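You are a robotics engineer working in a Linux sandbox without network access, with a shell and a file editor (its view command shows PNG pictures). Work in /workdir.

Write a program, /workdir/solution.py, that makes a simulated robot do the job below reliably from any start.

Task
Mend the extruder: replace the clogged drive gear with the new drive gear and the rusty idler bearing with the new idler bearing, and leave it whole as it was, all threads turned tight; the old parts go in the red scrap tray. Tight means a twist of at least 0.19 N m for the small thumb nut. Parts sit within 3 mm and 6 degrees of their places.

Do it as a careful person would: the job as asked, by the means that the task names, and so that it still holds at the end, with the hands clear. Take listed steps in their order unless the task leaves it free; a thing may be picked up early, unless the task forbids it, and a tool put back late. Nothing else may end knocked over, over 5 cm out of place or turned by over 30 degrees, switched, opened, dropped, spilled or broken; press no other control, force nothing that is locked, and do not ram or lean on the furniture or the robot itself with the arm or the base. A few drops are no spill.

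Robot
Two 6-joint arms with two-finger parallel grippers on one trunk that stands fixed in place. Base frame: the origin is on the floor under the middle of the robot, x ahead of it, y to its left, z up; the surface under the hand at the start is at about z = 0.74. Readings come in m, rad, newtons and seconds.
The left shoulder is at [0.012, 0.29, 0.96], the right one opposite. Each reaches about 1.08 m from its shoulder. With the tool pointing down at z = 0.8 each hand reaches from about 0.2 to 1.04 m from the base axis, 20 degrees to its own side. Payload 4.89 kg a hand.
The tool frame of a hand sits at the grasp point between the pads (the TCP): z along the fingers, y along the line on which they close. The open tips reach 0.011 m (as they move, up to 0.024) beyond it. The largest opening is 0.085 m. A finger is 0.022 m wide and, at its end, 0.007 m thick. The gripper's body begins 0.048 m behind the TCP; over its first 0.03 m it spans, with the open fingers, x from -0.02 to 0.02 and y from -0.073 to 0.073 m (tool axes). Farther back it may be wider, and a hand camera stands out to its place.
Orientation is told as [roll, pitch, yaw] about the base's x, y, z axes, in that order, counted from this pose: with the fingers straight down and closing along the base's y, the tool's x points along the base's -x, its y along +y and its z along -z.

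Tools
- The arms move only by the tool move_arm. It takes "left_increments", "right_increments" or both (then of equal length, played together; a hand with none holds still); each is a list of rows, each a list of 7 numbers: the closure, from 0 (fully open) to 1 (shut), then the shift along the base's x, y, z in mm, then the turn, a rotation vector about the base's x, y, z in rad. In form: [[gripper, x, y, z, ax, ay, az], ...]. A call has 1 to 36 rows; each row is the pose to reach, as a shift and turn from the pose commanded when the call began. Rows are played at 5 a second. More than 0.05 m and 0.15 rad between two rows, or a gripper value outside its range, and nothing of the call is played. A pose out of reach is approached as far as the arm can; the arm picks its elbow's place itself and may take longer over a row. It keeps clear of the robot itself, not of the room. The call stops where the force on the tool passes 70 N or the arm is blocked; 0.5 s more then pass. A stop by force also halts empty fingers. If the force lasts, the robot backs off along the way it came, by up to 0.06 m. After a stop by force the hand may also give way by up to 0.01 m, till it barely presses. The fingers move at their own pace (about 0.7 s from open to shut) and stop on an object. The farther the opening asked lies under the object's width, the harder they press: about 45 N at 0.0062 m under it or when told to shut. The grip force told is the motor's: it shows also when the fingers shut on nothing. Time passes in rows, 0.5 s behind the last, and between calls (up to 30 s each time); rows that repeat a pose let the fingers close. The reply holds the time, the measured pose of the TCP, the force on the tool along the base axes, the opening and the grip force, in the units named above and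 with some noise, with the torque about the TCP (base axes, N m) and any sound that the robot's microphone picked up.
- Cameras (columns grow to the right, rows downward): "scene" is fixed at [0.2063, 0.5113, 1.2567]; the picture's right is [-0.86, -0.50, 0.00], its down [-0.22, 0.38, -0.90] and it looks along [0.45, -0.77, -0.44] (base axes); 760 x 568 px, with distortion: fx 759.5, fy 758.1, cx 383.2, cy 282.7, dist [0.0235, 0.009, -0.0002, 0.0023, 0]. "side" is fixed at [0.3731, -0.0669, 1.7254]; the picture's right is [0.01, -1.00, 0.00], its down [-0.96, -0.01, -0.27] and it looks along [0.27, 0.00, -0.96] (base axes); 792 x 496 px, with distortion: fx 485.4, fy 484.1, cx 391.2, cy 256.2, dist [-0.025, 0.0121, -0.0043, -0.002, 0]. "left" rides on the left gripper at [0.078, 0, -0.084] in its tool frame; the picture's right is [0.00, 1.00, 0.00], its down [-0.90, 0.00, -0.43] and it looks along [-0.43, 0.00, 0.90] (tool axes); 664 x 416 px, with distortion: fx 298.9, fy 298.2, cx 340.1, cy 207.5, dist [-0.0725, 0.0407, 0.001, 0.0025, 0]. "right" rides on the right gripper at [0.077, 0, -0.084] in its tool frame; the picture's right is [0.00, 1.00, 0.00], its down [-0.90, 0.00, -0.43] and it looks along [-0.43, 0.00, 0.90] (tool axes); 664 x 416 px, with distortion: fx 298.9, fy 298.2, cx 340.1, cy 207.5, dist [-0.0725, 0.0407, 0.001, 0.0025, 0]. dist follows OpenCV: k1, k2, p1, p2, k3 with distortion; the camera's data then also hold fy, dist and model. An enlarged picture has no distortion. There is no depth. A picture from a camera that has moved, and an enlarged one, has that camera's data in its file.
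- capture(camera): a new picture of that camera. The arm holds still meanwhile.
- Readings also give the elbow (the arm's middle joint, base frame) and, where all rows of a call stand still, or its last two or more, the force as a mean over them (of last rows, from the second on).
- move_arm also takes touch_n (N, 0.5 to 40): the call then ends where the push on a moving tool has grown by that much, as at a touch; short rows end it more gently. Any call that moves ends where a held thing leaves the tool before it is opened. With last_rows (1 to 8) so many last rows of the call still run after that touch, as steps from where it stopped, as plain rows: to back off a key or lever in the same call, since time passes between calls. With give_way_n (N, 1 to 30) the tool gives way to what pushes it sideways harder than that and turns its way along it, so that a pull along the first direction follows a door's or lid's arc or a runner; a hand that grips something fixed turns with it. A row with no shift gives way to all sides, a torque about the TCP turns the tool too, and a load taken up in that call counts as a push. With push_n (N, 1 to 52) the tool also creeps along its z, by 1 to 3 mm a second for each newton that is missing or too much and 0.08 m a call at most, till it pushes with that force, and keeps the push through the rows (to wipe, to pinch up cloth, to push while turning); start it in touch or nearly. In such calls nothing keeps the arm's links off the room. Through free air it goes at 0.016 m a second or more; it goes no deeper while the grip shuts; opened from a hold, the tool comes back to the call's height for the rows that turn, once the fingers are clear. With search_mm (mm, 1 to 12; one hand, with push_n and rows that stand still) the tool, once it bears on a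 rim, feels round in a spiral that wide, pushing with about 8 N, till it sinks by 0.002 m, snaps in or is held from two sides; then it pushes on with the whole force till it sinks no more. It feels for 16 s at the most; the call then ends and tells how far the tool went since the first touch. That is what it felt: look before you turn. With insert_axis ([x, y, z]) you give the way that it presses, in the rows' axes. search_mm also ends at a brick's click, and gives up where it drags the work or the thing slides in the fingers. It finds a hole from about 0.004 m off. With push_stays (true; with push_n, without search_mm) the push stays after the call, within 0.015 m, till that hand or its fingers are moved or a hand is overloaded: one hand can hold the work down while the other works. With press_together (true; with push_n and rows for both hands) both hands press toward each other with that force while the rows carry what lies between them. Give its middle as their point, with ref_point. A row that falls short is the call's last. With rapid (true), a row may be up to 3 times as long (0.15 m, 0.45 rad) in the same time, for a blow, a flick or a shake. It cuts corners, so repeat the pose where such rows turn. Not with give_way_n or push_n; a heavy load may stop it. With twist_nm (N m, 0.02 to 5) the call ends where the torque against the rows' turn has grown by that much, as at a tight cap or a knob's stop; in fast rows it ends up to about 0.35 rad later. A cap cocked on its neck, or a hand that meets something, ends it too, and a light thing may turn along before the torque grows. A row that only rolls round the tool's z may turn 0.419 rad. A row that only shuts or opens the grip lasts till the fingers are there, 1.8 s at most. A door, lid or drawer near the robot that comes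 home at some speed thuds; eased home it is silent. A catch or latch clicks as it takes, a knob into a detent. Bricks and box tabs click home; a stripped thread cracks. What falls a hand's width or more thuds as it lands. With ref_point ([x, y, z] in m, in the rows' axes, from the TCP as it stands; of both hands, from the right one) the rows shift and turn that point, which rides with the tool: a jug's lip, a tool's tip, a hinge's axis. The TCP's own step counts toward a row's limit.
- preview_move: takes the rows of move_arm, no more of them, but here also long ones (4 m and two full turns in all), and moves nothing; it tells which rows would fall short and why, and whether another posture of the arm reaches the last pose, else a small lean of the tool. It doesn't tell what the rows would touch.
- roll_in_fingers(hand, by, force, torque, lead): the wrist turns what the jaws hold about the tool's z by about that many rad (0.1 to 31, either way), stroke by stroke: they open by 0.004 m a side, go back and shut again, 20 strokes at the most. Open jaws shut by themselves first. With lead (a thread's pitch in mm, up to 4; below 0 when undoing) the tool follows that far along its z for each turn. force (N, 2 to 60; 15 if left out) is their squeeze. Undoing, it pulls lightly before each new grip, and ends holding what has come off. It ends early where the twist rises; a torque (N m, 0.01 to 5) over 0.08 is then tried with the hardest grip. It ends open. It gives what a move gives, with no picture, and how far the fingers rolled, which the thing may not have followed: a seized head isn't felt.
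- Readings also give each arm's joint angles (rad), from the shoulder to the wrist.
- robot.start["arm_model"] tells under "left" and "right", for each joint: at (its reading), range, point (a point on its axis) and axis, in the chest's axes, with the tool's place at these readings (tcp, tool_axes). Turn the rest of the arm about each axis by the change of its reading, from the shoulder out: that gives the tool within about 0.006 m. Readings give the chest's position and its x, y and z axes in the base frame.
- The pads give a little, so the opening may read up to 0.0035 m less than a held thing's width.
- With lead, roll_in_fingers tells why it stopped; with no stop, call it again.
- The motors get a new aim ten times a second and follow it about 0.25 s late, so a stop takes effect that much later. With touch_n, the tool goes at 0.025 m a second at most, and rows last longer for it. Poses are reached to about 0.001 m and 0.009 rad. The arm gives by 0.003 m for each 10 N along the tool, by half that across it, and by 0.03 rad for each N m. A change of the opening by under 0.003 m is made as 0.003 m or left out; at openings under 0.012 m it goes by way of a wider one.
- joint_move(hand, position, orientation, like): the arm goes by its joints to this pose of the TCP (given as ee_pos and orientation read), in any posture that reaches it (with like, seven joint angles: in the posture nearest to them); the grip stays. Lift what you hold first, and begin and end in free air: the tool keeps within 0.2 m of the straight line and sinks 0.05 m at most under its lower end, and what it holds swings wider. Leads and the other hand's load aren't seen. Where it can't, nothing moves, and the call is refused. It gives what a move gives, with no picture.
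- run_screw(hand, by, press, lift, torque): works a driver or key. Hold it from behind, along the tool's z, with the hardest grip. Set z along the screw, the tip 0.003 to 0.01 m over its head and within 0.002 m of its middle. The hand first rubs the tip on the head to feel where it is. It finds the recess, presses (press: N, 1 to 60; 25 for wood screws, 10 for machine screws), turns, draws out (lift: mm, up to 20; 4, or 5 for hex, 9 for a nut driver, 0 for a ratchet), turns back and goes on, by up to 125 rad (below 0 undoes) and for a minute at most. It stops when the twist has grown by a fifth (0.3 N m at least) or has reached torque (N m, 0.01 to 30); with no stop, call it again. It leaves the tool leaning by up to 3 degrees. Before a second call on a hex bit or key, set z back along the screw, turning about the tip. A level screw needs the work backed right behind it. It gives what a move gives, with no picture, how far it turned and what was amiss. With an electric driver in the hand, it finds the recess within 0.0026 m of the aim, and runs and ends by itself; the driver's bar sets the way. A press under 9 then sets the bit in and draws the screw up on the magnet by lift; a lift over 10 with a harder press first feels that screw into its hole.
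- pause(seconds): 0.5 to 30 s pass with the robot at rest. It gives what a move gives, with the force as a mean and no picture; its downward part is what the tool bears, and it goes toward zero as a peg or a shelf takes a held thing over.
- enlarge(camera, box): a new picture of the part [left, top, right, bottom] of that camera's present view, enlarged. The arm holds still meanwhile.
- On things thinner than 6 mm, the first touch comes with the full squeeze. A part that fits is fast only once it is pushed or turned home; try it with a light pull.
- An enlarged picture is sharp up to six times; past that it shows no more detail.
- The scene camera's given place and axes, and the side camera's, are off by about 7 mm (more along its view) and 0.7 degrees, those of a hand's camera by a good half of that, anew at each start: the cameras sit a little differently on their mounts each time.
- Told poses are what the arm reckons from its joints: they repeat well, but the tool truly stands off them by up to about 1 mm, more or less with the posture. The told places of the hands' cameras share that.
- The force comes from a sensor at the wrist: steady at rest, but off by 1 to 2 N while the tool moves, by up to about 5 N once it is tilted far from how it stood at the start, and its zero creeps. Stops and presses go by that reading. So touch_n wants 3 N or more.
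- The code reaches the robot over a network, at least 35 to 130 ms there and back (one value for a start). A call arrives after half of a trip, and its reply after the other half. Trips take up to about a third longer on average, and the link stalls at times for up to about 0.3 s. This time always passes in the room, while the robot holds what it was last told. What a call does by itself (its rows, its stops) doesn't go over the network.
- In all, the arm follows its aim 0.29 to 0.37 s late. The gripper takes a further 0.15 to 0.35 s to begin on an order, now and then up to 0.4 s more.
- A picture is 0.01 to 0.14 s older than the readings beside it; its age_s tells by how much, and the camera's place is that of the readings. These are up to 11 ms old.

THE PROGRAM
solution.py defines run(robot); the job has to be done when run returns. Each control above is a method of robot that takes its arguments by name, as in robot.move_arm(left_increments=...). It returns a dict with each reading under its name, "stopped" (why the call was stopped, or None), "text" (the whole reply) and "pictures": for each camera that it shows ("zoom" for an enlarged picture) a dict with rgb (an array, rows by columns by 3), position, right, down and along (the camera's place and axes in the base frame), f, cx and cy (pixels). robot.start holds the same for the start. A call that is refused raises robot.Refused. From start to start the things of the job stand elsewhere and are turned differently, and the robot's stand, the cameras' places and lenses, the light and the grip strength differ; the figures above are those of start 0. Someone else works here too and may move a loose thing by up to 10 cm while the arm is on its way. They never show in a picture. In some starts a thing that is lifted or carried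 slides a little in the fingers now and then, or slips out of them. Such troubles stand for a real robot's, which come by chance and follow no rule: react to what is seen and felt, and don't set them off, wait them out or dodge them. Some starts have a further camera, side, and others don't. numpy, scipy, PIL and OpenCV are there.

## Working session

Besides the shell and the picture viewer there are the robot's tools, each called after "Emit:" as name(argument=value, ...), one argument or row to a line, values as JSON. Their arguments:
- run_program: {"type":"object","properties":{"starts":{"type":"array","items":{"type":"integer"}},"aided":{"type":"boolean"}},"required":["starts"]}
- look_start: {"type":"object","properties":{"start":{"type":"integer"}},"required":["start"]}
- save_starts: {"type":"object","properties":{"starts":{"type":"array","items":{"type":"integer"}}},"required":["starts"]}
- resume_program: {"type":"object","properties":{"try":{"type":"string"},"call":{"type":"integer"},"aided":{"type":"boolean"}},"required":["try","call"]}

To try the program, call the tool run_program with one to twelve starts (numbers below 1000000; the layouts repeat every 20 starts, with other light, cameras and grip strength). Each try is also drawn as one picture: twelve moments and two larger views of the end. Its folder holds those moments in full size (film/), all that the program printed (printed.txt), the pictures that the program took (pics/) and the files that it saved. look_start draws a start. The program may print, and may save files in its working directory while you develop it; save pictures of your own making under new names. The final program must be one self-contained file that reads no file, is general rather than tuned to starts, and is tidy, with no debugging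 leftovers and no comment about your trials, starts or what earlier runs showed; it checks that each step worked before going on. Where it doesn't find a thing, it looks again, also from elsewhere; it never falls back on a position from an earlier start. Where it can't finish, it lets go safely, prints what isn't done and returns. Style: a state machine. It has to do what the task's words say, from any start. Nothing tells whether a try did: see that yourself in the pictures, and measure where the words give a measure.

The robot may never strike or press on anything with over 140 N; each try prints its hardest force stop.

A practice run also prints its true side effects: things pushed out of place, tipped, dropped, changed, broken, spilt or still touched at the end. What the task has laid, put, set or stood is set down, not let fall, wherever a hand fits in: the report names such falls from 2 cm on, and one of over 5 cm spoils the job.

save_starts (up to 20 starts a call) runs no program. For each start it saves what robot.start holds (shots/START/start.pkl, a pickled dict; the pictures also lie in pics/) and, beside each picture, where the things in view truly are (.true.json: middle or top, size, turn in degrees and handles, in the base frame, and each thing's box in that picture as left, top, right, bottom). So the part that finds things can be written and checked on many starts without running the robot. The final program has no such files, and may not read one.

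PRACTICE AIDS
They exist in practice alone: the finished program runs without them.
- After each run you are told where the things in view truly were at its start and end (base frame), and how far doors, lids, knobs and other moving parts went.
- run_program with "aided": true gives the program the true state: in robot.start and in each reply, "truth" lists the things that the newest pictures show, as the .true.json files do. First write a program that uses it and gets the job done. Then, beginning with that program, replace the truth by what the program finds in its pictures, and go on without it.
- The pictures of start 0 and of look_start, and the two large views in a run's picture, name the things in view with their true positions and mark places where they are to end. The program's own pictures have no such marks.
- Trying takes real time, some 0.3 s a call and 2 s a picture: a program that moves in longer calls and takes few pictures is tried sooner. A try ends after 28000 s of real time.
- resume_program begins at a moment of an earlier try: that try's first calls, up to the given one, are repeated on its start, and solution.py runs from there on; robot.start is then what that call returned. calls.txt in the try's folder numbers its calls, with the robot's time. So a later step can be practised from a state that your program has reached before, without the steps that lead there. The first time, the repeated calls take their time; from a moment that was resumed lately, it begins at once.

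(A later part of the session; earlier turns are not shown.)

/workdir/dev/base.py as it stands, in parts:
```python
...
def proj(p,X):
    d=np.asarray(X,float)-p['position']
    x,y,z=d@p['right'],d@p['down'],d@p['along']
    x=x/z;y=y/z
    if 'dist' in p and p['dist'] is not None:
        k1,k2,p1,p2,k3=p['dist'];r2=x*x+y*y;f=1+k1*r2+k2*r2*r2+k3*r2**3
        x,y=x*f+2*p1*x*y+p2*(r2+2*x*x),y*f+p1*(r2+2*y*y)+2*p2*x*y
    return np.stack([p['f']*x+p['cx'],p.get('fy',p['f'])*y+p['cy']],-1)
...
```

View /workdir/dev/a.png

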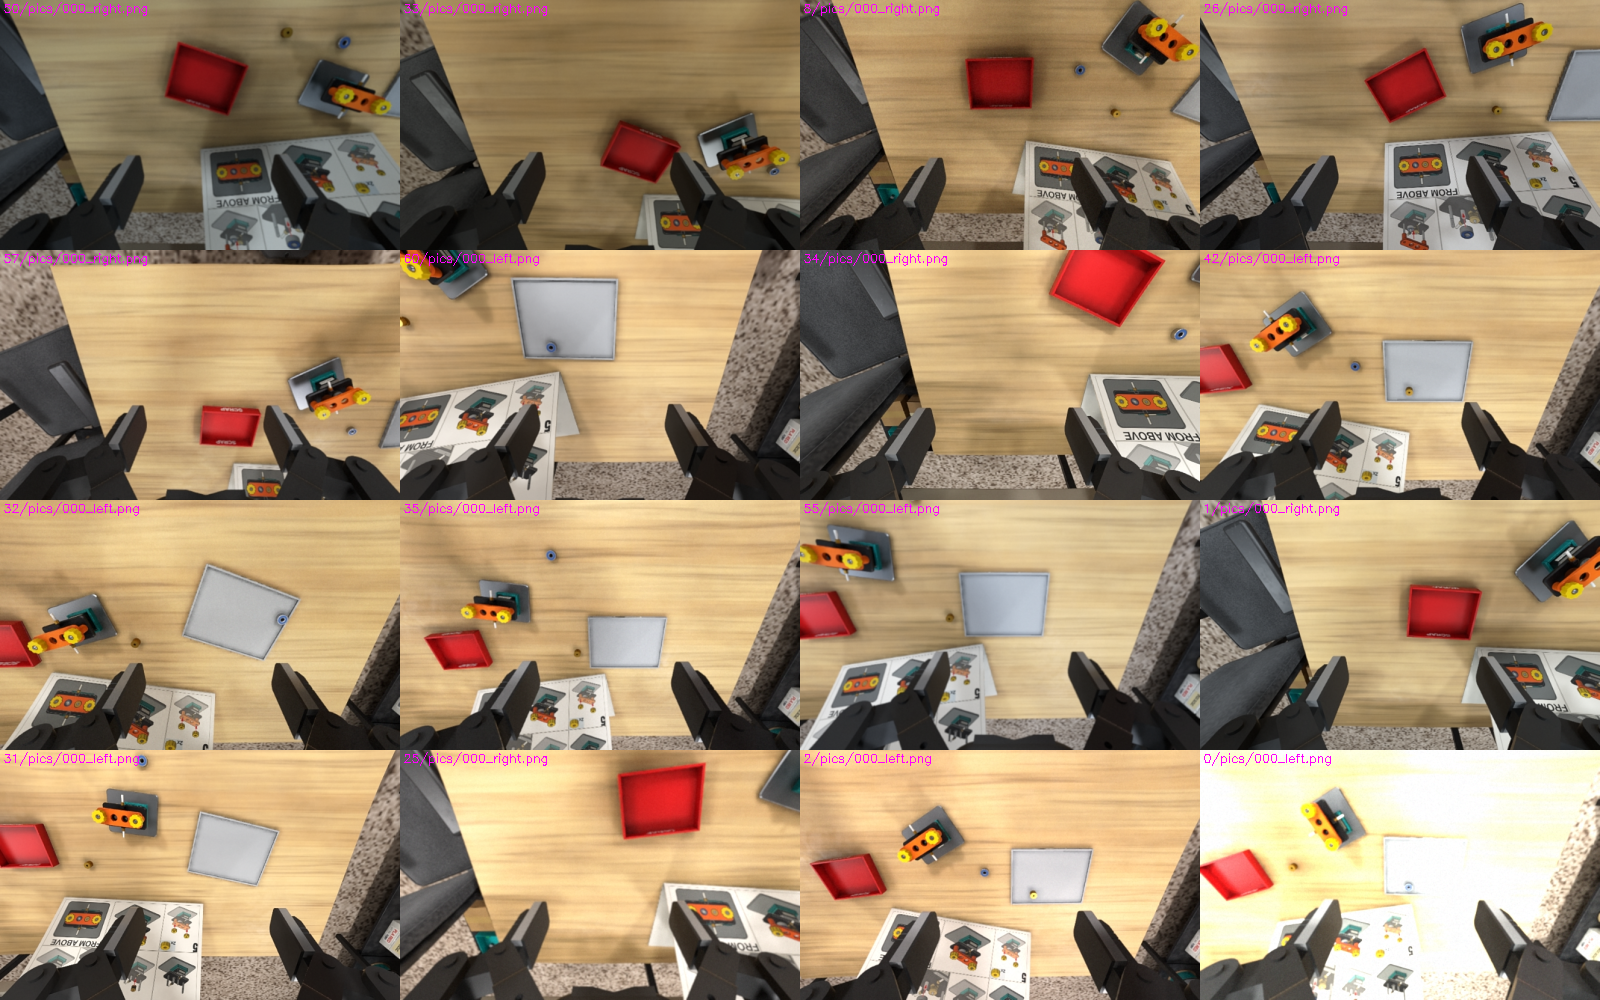

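```bash
cd /workdir; cat > dev/ortho.py <<'E'
import sys,pickle,cv2,numpy as np
sys.path.insert(0,'/workdir/dev')
from base import proj
def ortho(f,c,z,yaw,hx,hy,res,grid=0.005):
    o=pickle.load(open(f,'rb')); p=list(o['pictures'].values())[0]
    xs=np.arange(-hx,hx,res); ys=np.arange(hy,-hy,-res)
    X,Y=np.meshgrid(xs,ys); ca,sa=np.cos(yaw),np.sin(yaw)
    W=np.stack([c[0]+ca*X-sa*Y,c[1]+sa*X+ca*Y,np.full_like(X,z)],-1)
    uv=proj(p,W).astype(np.float32)
    im=cv2.remap(np.ascontiguousarray(p['rgb'][...,::-1]),uv[...,0],uv[...,1],cv2.INTER_CUBIC)
    im=(255*(im/255.)**0.7).astype(np.uint8)
    for x in np.arange(-20,21)*grid:
        for y in np.arange(-20,21)*grid:
            cv2.circle(im,(int(round((x+hx)/res)),int(round((hy-y)/res))),1 if abs(x)+abs(y)>1e-6 else 3,(0,255,0),-1)
    return im
if __name__=='__main__':
    y=np.radians(-152)
    a=ortho('runs/002_start20/z2.pkl',(0.549,-0.067),0.82,y,0.07,0.035,0.0002)
    b=ortho('runs/007_start20/deck2.pkl',(0.5485,-0.0673),0.794,y,0.07,0.035,0.0002)
    c=ortho('runs/007_start20/deck1.pkl',(0.5485,-0.0673),0.801,y,0.07,0.05,0.0002)
    d=ortho('runs/002_start20/z0.pkl',(0.549,-0.067),0.744,y,0.07,0.05,0.0002)
    cv2.imwrite('dev/a.png',np.vstack([np.hstack([a,b]),np.hstack([c,d])]))
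E
python3 dev/ortho.py
```

```text
(no output)
```

View /workdir/dev/a.png

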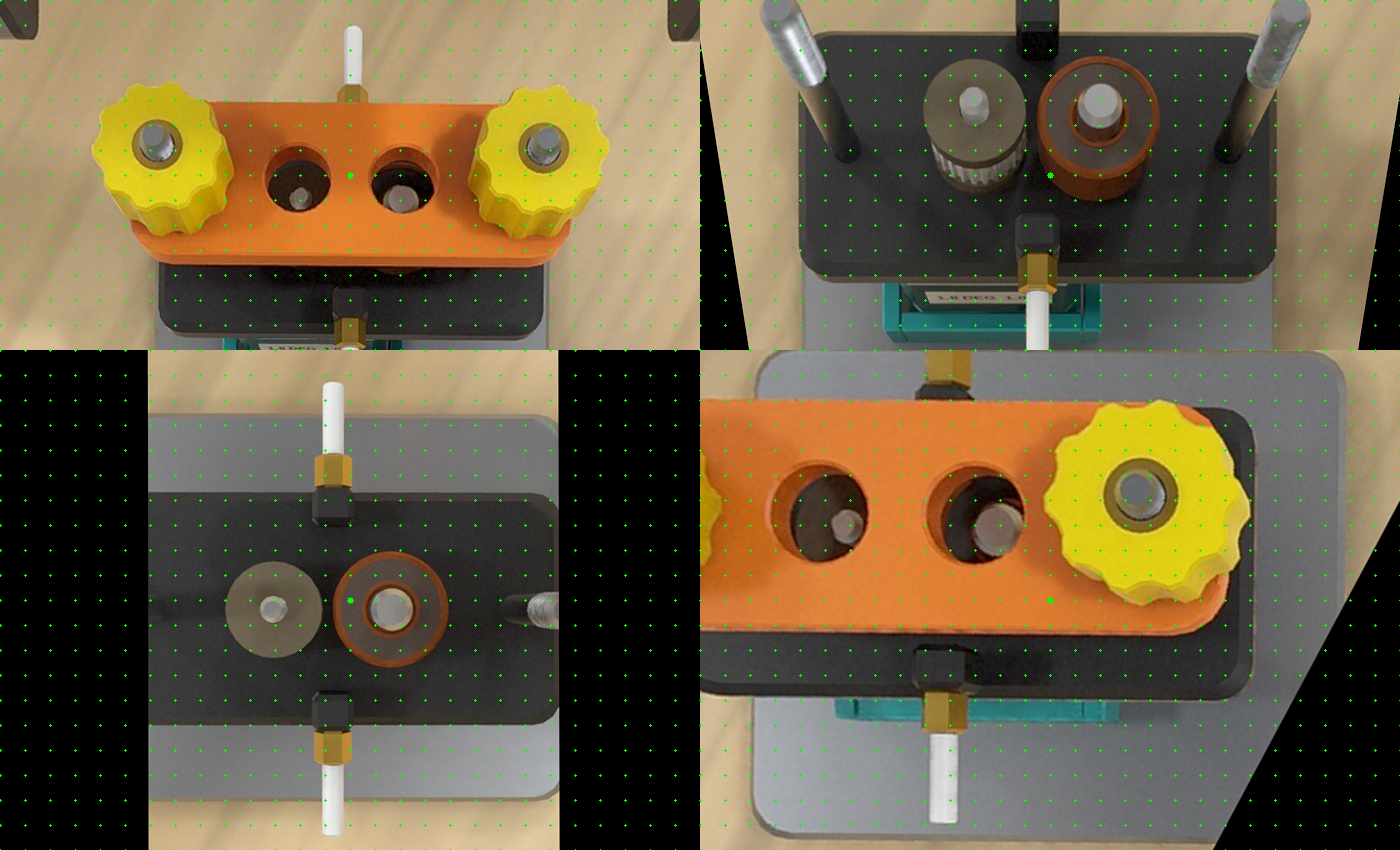

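```bash
cd /workdir; ls -la . dev runs shots | head -150; cat dev/base.py
```

```text
.:
total 32
drwxr-xr-x  7 agent agent 4096 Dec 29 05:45 .
drwxr-xr-x 22 root  root  4096 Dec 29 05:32 ..
drwxr-xr-x  2 agent agent 4096 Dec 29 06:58 dev
drwxr-xr-x  2 agent agent 4096 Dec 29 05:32 pics
drwxr-xr-x 15 agent agent 4096 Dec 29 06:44 runs
drwxr-xr-x 62 agent agent 4096 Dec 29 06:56 shots
-rw-r--r--  1 agent agent 3535 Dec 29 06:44 solution.py
drwxr-xr-x  3 agent agent 4096 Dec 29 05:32 start0

dev:
total 14424
drwxr-xr-x 2 agent agent    4096 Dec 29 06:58 .
drwxr-xr-x 7 agent agent    4096 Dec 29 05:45 ..
-rw-r--r-- 1 agent agent 1258731 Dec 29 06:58 a.png
-rw-r--r-- 1 agent agent    3122 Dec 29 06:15 base.py
-rw-r--r-- 1 agent agent     465 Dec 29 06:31 kin.py
-rw-r--r-- 1 agent agent 2981804 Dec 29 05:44 m_left.png
-rw-r--r-- 1 agent agent 2950828 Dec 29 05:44 m_right.png
-rw-r--r-- 1 agent agent 4106262 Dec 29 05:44 m_scene.png
-rw-r--r-- 1 agent agent 3392350 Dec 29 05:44 m_side.png
-rw-r--r-- 1 agent agent     460 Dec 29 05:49 mont.py
-rw-r--r-- 1 agent agent    1221 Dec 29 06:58 ortho.py
-rw-r--r-- 1 agent agent    1346 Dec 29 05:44 t1.py
-rw-r--r-- 1 agent agent    2073 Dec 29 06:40 t10.py
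-rw-r--r-- 1 agent agent     413 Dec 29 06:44 t11.py
-rw-r--r-- 1 agent agent     863 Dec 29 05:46 t2.py
-rw-r--r-- 1 agent agent     424 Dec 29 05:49 t3.py
-rw-r--r-- 1 agent agent    1078 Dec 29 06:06 t4.py
-rw-r--r-- 1 agent agent    1129 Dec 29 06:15 t5.py
-rw-r--r-- 1 agent agent    1343 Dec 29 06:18 t6.py
-rw-r--r-- 1 agent agent    1997 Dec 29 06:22 t7.py
-rw-r--r-- 1 agent agent    1348 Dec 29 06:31 t8.py
-rw-r--r-- 1 agent agent    2013 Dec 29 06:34 t9.py

runs:
total 60
drwxr-xr-x 15 agent agent 4096 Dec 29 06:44 .
drwxr-xr-x  7 agent agent 4096 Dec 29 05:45 ..
drwxr-xr-x  4 agent agent 4096 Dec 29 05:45 002_start20
drwxr-xr-x  4 agent agent 4096 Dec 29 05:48 003_start20
drwxr-xr-x  4 agent agent 4096 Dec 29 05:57 004_start20
drwxr-xr-x  4 agent agent 4096 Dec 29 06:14 005_start20
drwxr-xr-x  3 agent agent 4096 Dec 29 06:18 006_start20
drwxr-xr-x  4 agent agent 4096 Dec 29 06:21 007_start20
drwxr-xr-x  4 agent agent 4096 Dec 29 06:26 008_start20
drwxr-xr-x  4 agent agent 4096 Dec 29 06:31 009_start20
drwxr-xr-x  4 agent agent 4096 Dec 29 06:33 010_start20
drwxr-xr-x  4 agent agent 4096 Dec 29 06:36 011_start20
drwxr-xr-x  4 agent agent 4096 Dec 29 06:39 012_start20
drwxr-xr-x  4 agent agent 4096 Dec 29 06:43 013_start20
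drwxr-xr-x  4 agent agent 4096 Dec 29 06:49 014_start20

shots:
total 248
drwxr-xr-x 62 agent agent 4096 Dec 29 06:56 .
drwxr-xr-x  7 agent agent 4096 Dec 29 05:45 ..
drwxr-xr-x  3 agent agent 4096 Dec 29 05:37 0
drwxr-xr-x  3 agent agent 4096 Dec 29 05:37 1
drwxr-xr-x  3 agent agent 4096 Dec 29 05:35 10
drwxr-xr-x  3 agent agent 4096 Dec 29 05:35 11
drwxr-xr-x  3 agent agent 4096 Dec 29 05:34 12
drwxr-xr-x  3 agent agent 4096 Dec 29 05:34 13
drwxr-xr-x  3 agent agent 4096 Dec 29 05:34 14
drwxr-xr-x  3 agent agent 4096 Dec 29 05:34 15
drwxr-xr-x  3 agent agent 4096 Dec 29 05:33 16
drwxr-xr-x  3 agent agent 4096 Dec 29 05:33 17
drwxr-xr-x  3 agent agent 4096 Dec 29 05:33 18
drwxr-xr-x  3 agent agent 4096 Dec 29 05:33 19
drwxr-xr-x  3 agent agent 4096 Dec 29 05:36 2
drwxr-xr-x  3 agent agent 4096 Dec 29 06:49 21
drwxr-xr-x  3 agent agent 4096 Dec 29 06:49 22
drwxr-xr-x  3 agent agent 4096 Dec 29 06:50 23
drwxr-xr-x  3 agent agent 4096 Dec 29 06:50 24
drwxr-xr-x  3 agent agent 4096 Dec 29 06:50 25
drwxr-xr-x  3 agent agent 4096 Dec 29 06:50 26
drwxr-xr-x  3 agent agent 4096 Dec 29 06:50 27
drwxr-xr-x  3 agent agent 4096 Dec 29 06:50 28
drwxr-xr-x  3 agent agent 4096 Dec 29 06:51 29
drwxr-xr-x  3 agent agent 4096 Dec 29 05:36 3
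drwxr-xr-x  3 agent agent 4096 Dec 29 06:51 30
drwxr-xr-x  3 agent agent 4096 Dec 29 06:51 31
drwxr-xr-x  3 agent agent 4096 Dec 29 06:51 32
drwxr-xr-x  3 agent agent 4096 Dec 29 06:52 33
drwxr-xr-x  3 agent agent 4096 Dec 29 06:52 34
drwxr-xr-x  3 agent agent 4096 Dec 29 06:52 35
drwxr-xr-x  3 agent agent 4096 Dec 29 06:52 36
drwxr-xr-x  3 agent agent 4096 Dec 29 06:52 37
drwxr-xr-x  3 agent agent 4096 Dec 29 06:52 38
drwxr-xr-x  3 agent agent 4096 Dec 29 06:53 39
drwxr-xr-x  3 agent agent 4096 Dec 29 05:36 4
drwxr-xr-x  3 agent agent 4096 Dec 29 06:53 40
drwxr-xr-x  3 agent agent 4096 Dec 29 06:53 41
drwxr-xr-x  3 agent agent 4096 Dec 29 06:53 42
drwxr-xr-x  3 agent agent 4096 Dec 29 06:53 43
drwxr-xr-x  3 agent agent 4096 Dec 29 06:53 44
drwxr-xr-x  3 agent agent 4096 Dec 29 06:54 45
drwxr-xr-x  3 agent agent 4096 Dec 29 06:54 46
drwxr-xr-x  3 agent agent 4096 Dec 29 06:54 47
drwxr-xr-x  3 agent agent 4096 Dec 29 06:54 48
drwxr-xr-x  3 agent agent 4096 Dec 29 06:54 49
drwxr-xr-x  3 agent agent 4096 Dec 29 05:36 5
drwxr-xr-x  3 agent agent 4096 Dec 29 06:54 50
drwxr-xr-x  3 agent agent 4096 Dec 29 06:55 51
drwxr-xr-x  3 agent agent 4096 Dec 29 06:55 52
drwxr-xr-x  3 agent agent 4096 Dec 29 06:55 53
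drwxr-xr-x  3 agent agent 4096 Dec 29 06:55 54
drwxr-xr-x  3 agent agent 4096 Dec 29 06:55 55
drwxr-xr-x  3 agent agent 4096 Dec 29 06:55 56
drwxr-xr-x  3 agent agent 4096 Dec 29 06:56 57
drwxr-xr-x  3 agent agent 4096 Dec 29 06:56 58
drwxr-xr-x  3 agent agent 4096 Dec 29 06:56 59
drwxr-xr-x  3 agent agent 4096 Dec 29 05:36 6
drwxr-xr-x  3 agent agent 4096 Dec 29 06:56 60
drwxr-xr-x  3 agent agent 4096 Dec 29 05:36 7
drwxr-xr-x  3 agent agent 4096 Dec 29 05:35 8
drwxr-xr-x  3 agent agent 4096 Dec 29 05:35 9
import numpy as np, cv2, pickle, time
from scipy.spatial.transform import Rotation as Rot
R0=np.diag([-1.,1,-1])
def rot(o): return Rot.from_euler('xyz',o).as_matrix()@R0
def Rz(a): return Rot.from_rotvec([0,0,a]).as_matrix()
class B:
    def __init__(s,robot):
        s.r=robot; s.last=robot.start; s.g={h:max(0,min(1,1-robot.start[h+'_opening']/0.085)) for h in('left','right')}; s.n=0
    def call(s,name,**k):
        o=getattr(s.r,name)(**k)
        if 'left_ee_pos' in o or 'right_ee_pos' in o:
            s.last={**s.last,**o}
        return o
    def pos(s,h): return np.array(s.last[h+'_ee_pos'],float)
    def R(s,h): return rot(s.last[h+'_orientation'])
    def go(s,h,p=None,R=None,g=None,step=0.04,hold=0,**k):
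        p0,Ra=s.pos(h),s.R(h)
        d=np.zeros(3) if p is None else np.array(p)-p0
        w=np.zeros(3) if R is None else Rot.from_matrix(R@Ra.T).as_rotvec()
        if g is not None: s.g[h]=g
        n=max(1,int(np.ceil(max(np.linalg.norm(d)/step,np.linalg.norm(w)/0.14))))
        rows=[[s.g[h],*(d*1000*i/n),*(w*i/n)] for i in range(1,n+1)]
        rows+= [rows[-1]]*hold
        rows=[[float(x) for x in r] for r in rows]
        return s.call('move_arm',**{h+'_increments':rows},**k)
    def save(s,name,o):
        pickle.dump({k:v for k,v in o.items()},open(name+'.pkl','wb'))
        for c,p in o['pictures'].items(): cv2.imwrite(f'{name}_{c}.png',p['rgb'][...,::-1])
    def brief(s,tag,h,o=None):
        o=o or s.last
        print(tag,'t',o.get('clock'),'p',o.get(h+'_ee_pos'),'o',o.get(h+'_orientation'),'F',o.get(h+'_wrist_force'),'T',o.get(h+'_torque'),'open',o.get(h+'_opening'),'gf',o.get(h+'_finger_force'),'stop',o.get('stopped'))
def proj(p,X):
    d=np.asarray(X,float)-p['position']
    x,y,z=d@p['right'],d@p['down'],d@p['along']
    x=x/z;y=y/z
    if 'dist' in p and p['dist'] is not None:
        k1,k2,p1,p2,k3=p['dist'];r2=x*x+y*y;f=1+k1*r2+k2*r2*r2+k3*r2**3
        x,y=x*f+2*p1*x*y+p2*(r2+2*x*x),y*f+p1*(r2+2*y*y)+2*p2*x*y
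    return np.stack([p['f']*x+p['cx'],p.get('fy',p['f'])*y+p['cy']],-1)
def thing(o,name): return [t for t in (o['truth']['things'] if isinstance(o['truth'],dict) else o['truth']) if t['name']==name]
def snap(b,h,name,tgt=None,w=70):
    o=b.call('capture',camera=h)
    if tgt is None: b.save(name,{**b.last,**o}); return o
    u=proj(o['pictures'][h],tgt); hh=w*416/664
    l=int(np.clip(u[0]-w,0,663-2*w)); t=int(np.clip(u[1]-hh,0,415-2*hh))
    o=b.call('enlarge',camera=h,box=[l,t,int(l+2*w),int(t+2*hh)]); b.save(name,{**b.last,**o}); return o
def G(w): return 1-w/0.085
def tail(o): return ' | '.join(o['text'].split('chest axes')[1].split('\n')[1:])
def mv(b,h,rows,**k):
    b.g[h]=rows[-1][0]
    return b.call('move_arm',**{h+'_increments':[[float(x) for x in r] for r in rows]},**k)
def yawto(b,h,yaw):
    cur=b.last[h+'_orientation'][2]; q=b.last[h+'_joint angles']
    return yaw-cur
def spin(b,h,q7):
    q=b.last[h+'_joint angles'][6]; d=(q7-q)*(1 if h=='left' else -1); n=int(np.ceil(abs(d)/0.41))
    return mv(b,h,[[b.g[h],0,0,0,0,0,d*i/n] for i in range(1,n+1)])
T0=time.time()
def rt(): return round(time.time()-T0,1)
```

```bash
cd /workdir; cat dev/kin.py dev/mont.py dev/ortho.py; cat shots/0/pics/*left*.true.json | head -120
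```

```text
import numpy as np,pickle,cv2
from scipy.spatial.transform import Rotation as Rot
def fk(m,q,chest=np.array([0,0,.96])):
    R=np.eye(3);t=np.zeros(3);P=[];A=[]
    for p,a,q0,qq in zip(m['point'],m['axis'],m['at'],q):
        p=R@np.array(p)+t;a=R@np.array(a,float);P.append(p+chest);A.append(a)
        D=Rot.from_rotvec(a*(qq-q0)).as_matrix()
        R=D@R;t=D@(t-p)+p
    return np.array(P),np.array(A),R@np.array(m['tcp'])+t+chest,R@np.array(m['tool_axes']).T
import sys,cv2,numpy as np
cols=int(sys.argv[1]); W=int(sys.argv[2]); fs=sys.argv[3:]
ims=[]
for f in fs:
    im=cv2.imread(f); H=int(W*416/664)
    im=cv2.resize(im,(W,H),interpolation=cv2.INTER_AREA)
    cv2.putText(im,'/'.join(f.split('/')[-3:])[-34:],(3,12),0,.4,(255,0,255),1)
    ims.append(im)
while len(ims)%cols: ims.append(np.zeros_like(ims[0]))
cv2.imwrite('/workdir/dev/a.png',np.vstack([np.hstack(ims[i:i+cols]) for i in range(0,len(ims),cols)]))
import sys,pickle,cv2,numpy as np
sys.path.insert(0,'/workdir/dev')
from base import proj
def ortho(f,c,z,yaw,hx,hy,res,grid=0.005):
    o=pickle.load(open(f,'rb')); p=list(o['pictures'].values())[0]
    xs=np.arange(-hx,hx,res); ys=np.arange(hy,-hy,-res)
    X,Y=np.meshgrid(xs,ys); ca,sa=np.cos(yaw),np.sin(yaw)
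    W=np.stack([c[0]+ca*X-sa*Y,c[1]+sa*X+ca*Y,np.full_like(X,z)],-1)
    uv=proj(p,W).astype(np.float32)
    im=cv2.remap(np.ascontiguousarray(p['rgb'][...,::-1]),uv[...,0],uv[...,1],cv2.INTER_CUBIC)
    im=(255*(im/255.)**0.7).astype(np.uint8)
    for x in np.arange(-20,21)*grid:
        for y in np.arange(-20,21)*grid:
            cv2.circle(im,(int(round((x+hx)/res)),int(round((hy-y)/res))),1 if abs(x)+abs(y)>1e-6 else 3,(0,255,0),-1)
    return im
if __name__=='__main__':
    y=np.radians(-152)
    a=ortho('runs/002_start20/z2.pkl',(0.549,-0.067),0.82,y,0.07,0.035,0.0002)
    b=ortho('runs/007_start20/deck2.pkl',(0.5485,-0.0673),0.794,y,0.07,0.035,0.0002)
    c=ortho('runs/007_start20/deck1.pkl',(0.5485,-0.0673),0.801,y,0.07,0.05,0.0002)
    d=ortho('runs/002_start20/z0.pkl',(0.549,-0.067),0.744,y,0.07,0.05,0.0002)
    cv2.imwrite('dev/a.png',np.vstack([np.hstack([a,b]),np.hstack([c,d])]))
{"time_s": 0.0, "things": [{"name": "extruder body", "centre": [0.549, -0.067, 0.787], "size": [0.12, 0.1, 0.095], "yaw": -152.0, "tilt": 0, "foot_top_z": [0.74, 0.835], "box": [173, 60, 276, 170]}, {"name": "new drive gear", "centre": [0.665, -0.197, 0.747], "size": [0.018, 0.018, 0.014], "yaw": -149.0, "tilt": 0, "foot_top_z": [0.74, 0.754], "box": [147, 188, 162, 202]}, {"name": "new idler bearing", "centre": [0.72, 0.107, 0.749], "size": [0.022, 0.022, 0.01], "yaw": 66.0, "tilt": 0, "foot_top_z": [0.744, 0.754], "box": [339, 220, 353, 235]}, {"name": "extruder cover", "centre": [0.549, -0.067, 0.807], "size": [0.092, 0.032, 0.026], "yaw": -152.0, "tilt": 0, "foot_top_z": [0.794, 0.82], "box": [175, 87, 236, 159]}, {"name": "small thumb nut", "centre": [0.582, -0.049, 0.826], "size": [0.025, 0.025, 0.012], "yaw": -152.0, "tilt": 0, "foot_top_z": [0.82, 0.832], "box": [207, 146,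 231, 168]}, {"name": "small thumb nut", "centre": [0.516, -0.084, 0.826], "size": [0.025, 0.025, 0.012], "yaw": -152.0, "tilt": 0, "foot_top_z": [0.82, 0.832], "box": [166, 88, 194, 113]}, {"name": "clogged drive gear", "centre": [0.559, -0.062, 0.801], "size": [0.018, 0.018, 0.014], "yaw": -152.0, "tilt": 0, "foot_top_z": [0.794, 0.808], "box": [205, 126, 224, 142]}, {"name": "rusty idler bearing", "centre": [0.539, -0.072, 0.801], "size": [0.022, 0.022, 0.01], "yaw": -152.0, "tilt": 0, "foot_top_z": [0.796, 0.806], "box": [193, 109, 214, 126]}, {"name": "red scrap tray", "top": [0.69, -0.353, 0.744], "size": [0.128, 0.098], "yaw": -73.0}, {"name": "scrap tray", "centre": [0.69, -0.353, 0.752], "size": [0.14, 0.11, 0.024], "yaw": -73.0, "tilt": 0, "foot_top_z": [0.74, 0.764], "box": [-2, 164, 123, 252]}, {"name": "extruder spares tray", "centre": [0.668, 0.143, 0.744], "size": [0.2, 0.16, 0.009], "yaw": -91.0, "tilt": 0, "foot_top_z": [0.74, 0.749], "box": [305, 144, 443, 243]}, {"name": "leaflet", "centre": [0.911, -0.074, 0.873], "size": [0.42, 0.193, 0.265], "yaw": -80.0, "tilt": 0, "foot_top_z": [0.74, 1.005], "box": [113, 254, 371, 422]}]}
```

View /workdir/start0/pics/000_scene.png

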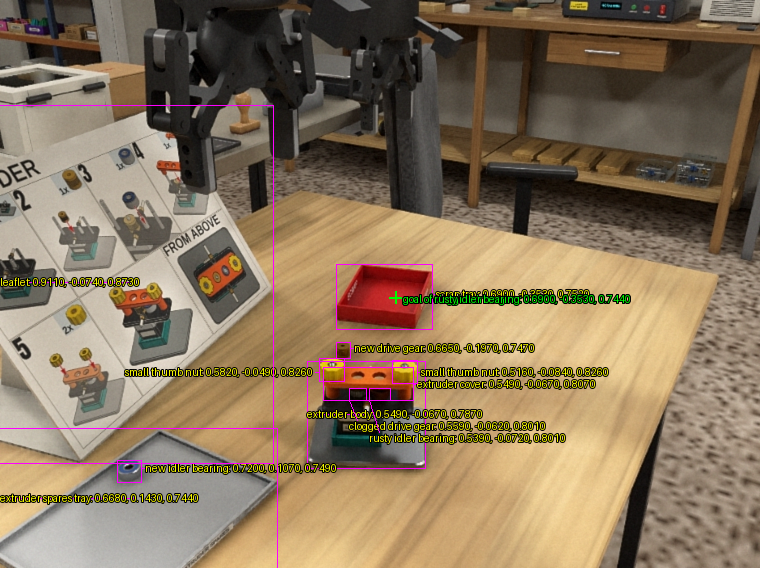

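```bash
cd /workdir; ls runs/002_start20 runs/007_start20 runs/011_start20 runs/013_start20; python3 dev/mont.py 2 664 runs/002_start20/v0_left.png runs/002_start20/z0_zoom.png runs/002_start20/v2_left.png runs/002_start20/z2_zoom.png runs/007_start20/deck1_zoom.png runs/011_start20/bare0_zoom.png
```

```text
runs/002_start20:
calls.txt
film
film.png
leaf.pkl
leaf2.pkl
leaf2_left.png
leaf3.pkl
leaf3_zoom.png
leaf_zoom.png
pics
printed.txt
solution.py
v0.pkl
v0_left.png
v1.pkl
v1_left.png
v2.pkl
v2_left.png
v3.pkl
v3_left.png
z0.pkl
z0_zoom.png
z1.pkl
z1_zoom.png
z2.pkl
z2_zoom.png
z3.pkl
z3_zoom.png

runs/007_start20:
calls.txt
cover.pkl
cover_zoom.png
covergrip.pkl
covergrip_zoom.png
coverheld.pkl
coverheld_zoom.png
deck0.pkl
deck0_zoom.png
deck1.pkl
deck1_zoom.png
deck2.pkl
deck2_zoom.png
deck3.pkl
deck3_zoom.png
film
film.png
pics
printed.txt
solution.py

runs/011_start20:
bare0.pkl
bare0_zoom.png
bare1.pkl
bare1_zoom.png
calls.txt
done.pkl
done_zoom.png
film
film.png
nb_held.pkl
nb_held_zoom.png
nb_in.pkl
nb_in_zoom.png
ng_held.pkl
ng_held_zoom.png
ng_in.pkl
ng_in_zoom.png
ob_held.pkl
ob_held_zoom.png
pics
printed.txt
solution.py

runs/013_start20:
calls.txt
cover.pkl
cover_zoom.png
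film
film.png
nut_held.pkl
nut_held_zoom.png
nut_on.pkl
nut_on_zoom.png
pics
printed.txt
solution.py
```

View /workdir/dev/a.png

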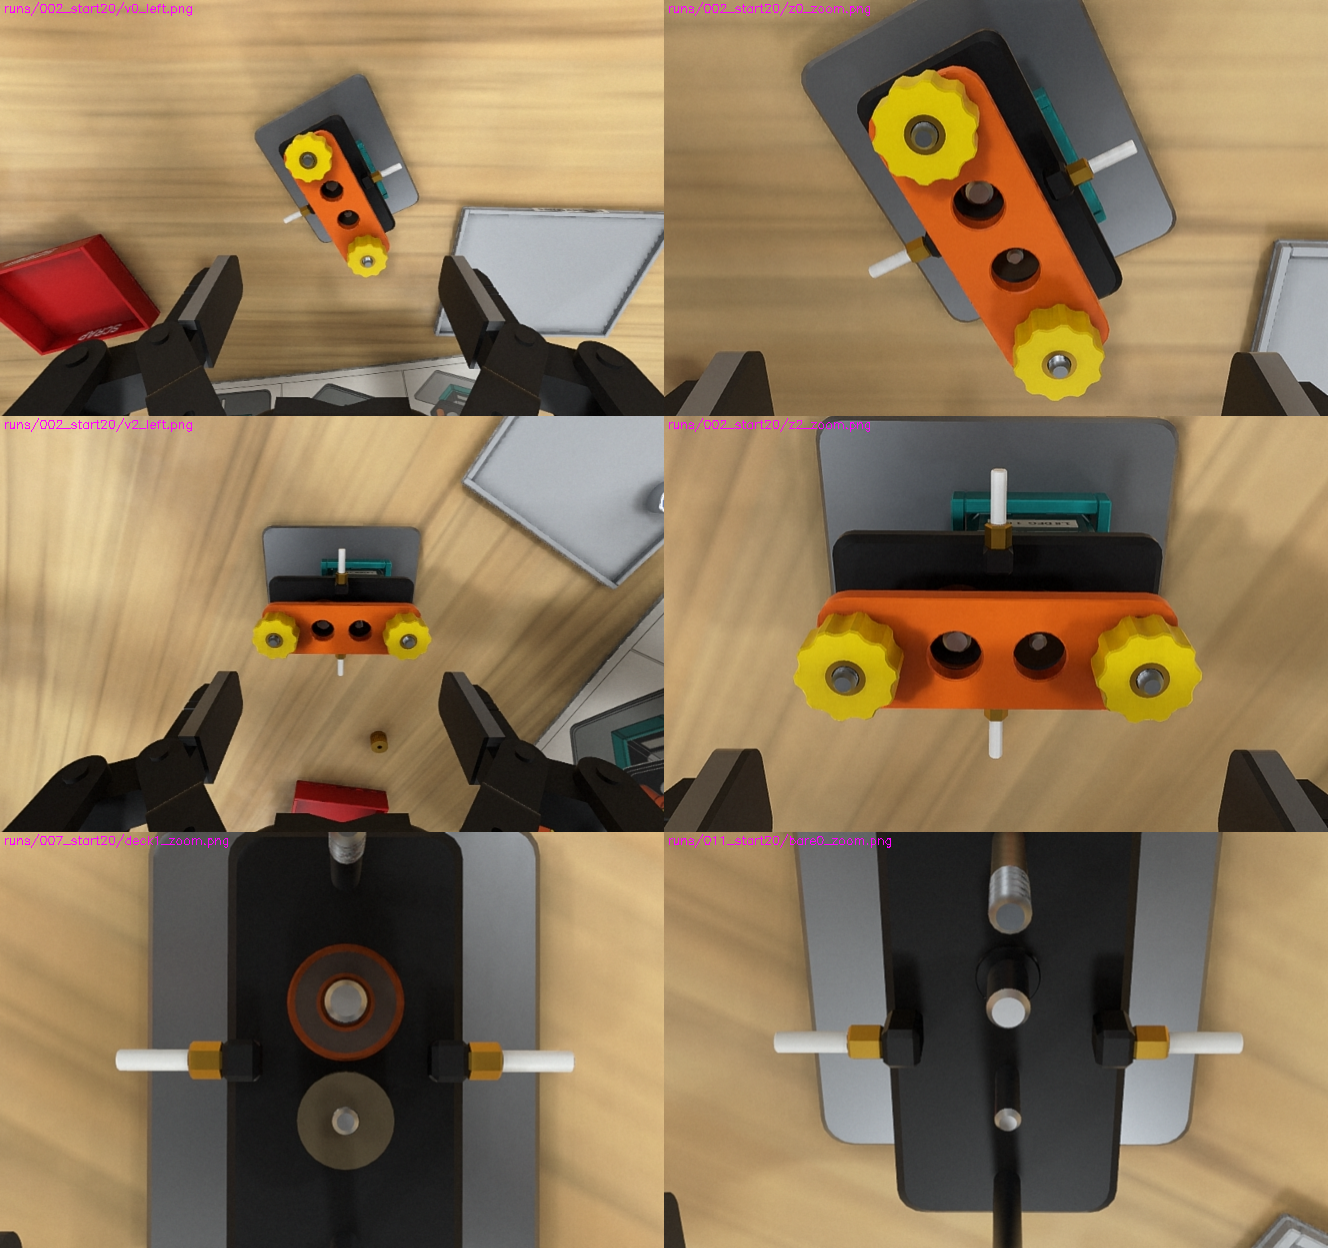

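```bash
cd /workdir; ls runs/008_start20 runs/003_start20 runs/005_start20 | grep png; python3 dev/mont.py 3 560 runs/008_start20/ng_over_zoom.png runs/008_start20/nb_over_zoom.png runs/008_start20/og_held_zoom.png runs/011_start20/ng_held_zoom.png runs/011_start20/nb_held_zoom.png runs/011_start20/ob_held_zoom.png runs/013_start20/nut_held_zoom.png runs/013_start20/nut_on_zoom.png runs/007_start20/coverheld_zoom.png runs/013_start20/cover_zoom.png runs/011_start20/done_zoom.png runs/011_start20/nb_in_zoom.png
```

```text
at_zoom.png
film.png
grip_zoom.png
roll_zoom.png
film.png
held_zoom.png
bare0_zoom.png
bare1_zoom.png
film.png
nb_held_zoom.png
nb_in_zoom.png
nb_over_zoom.png
ng_held_zoom.png
ng_in_zoom.png
ng_over_zoom.png
ob_grip_zoom.png
ob_held_zoom.png
og_grip_zoom.png
og_held_zoom.png
```

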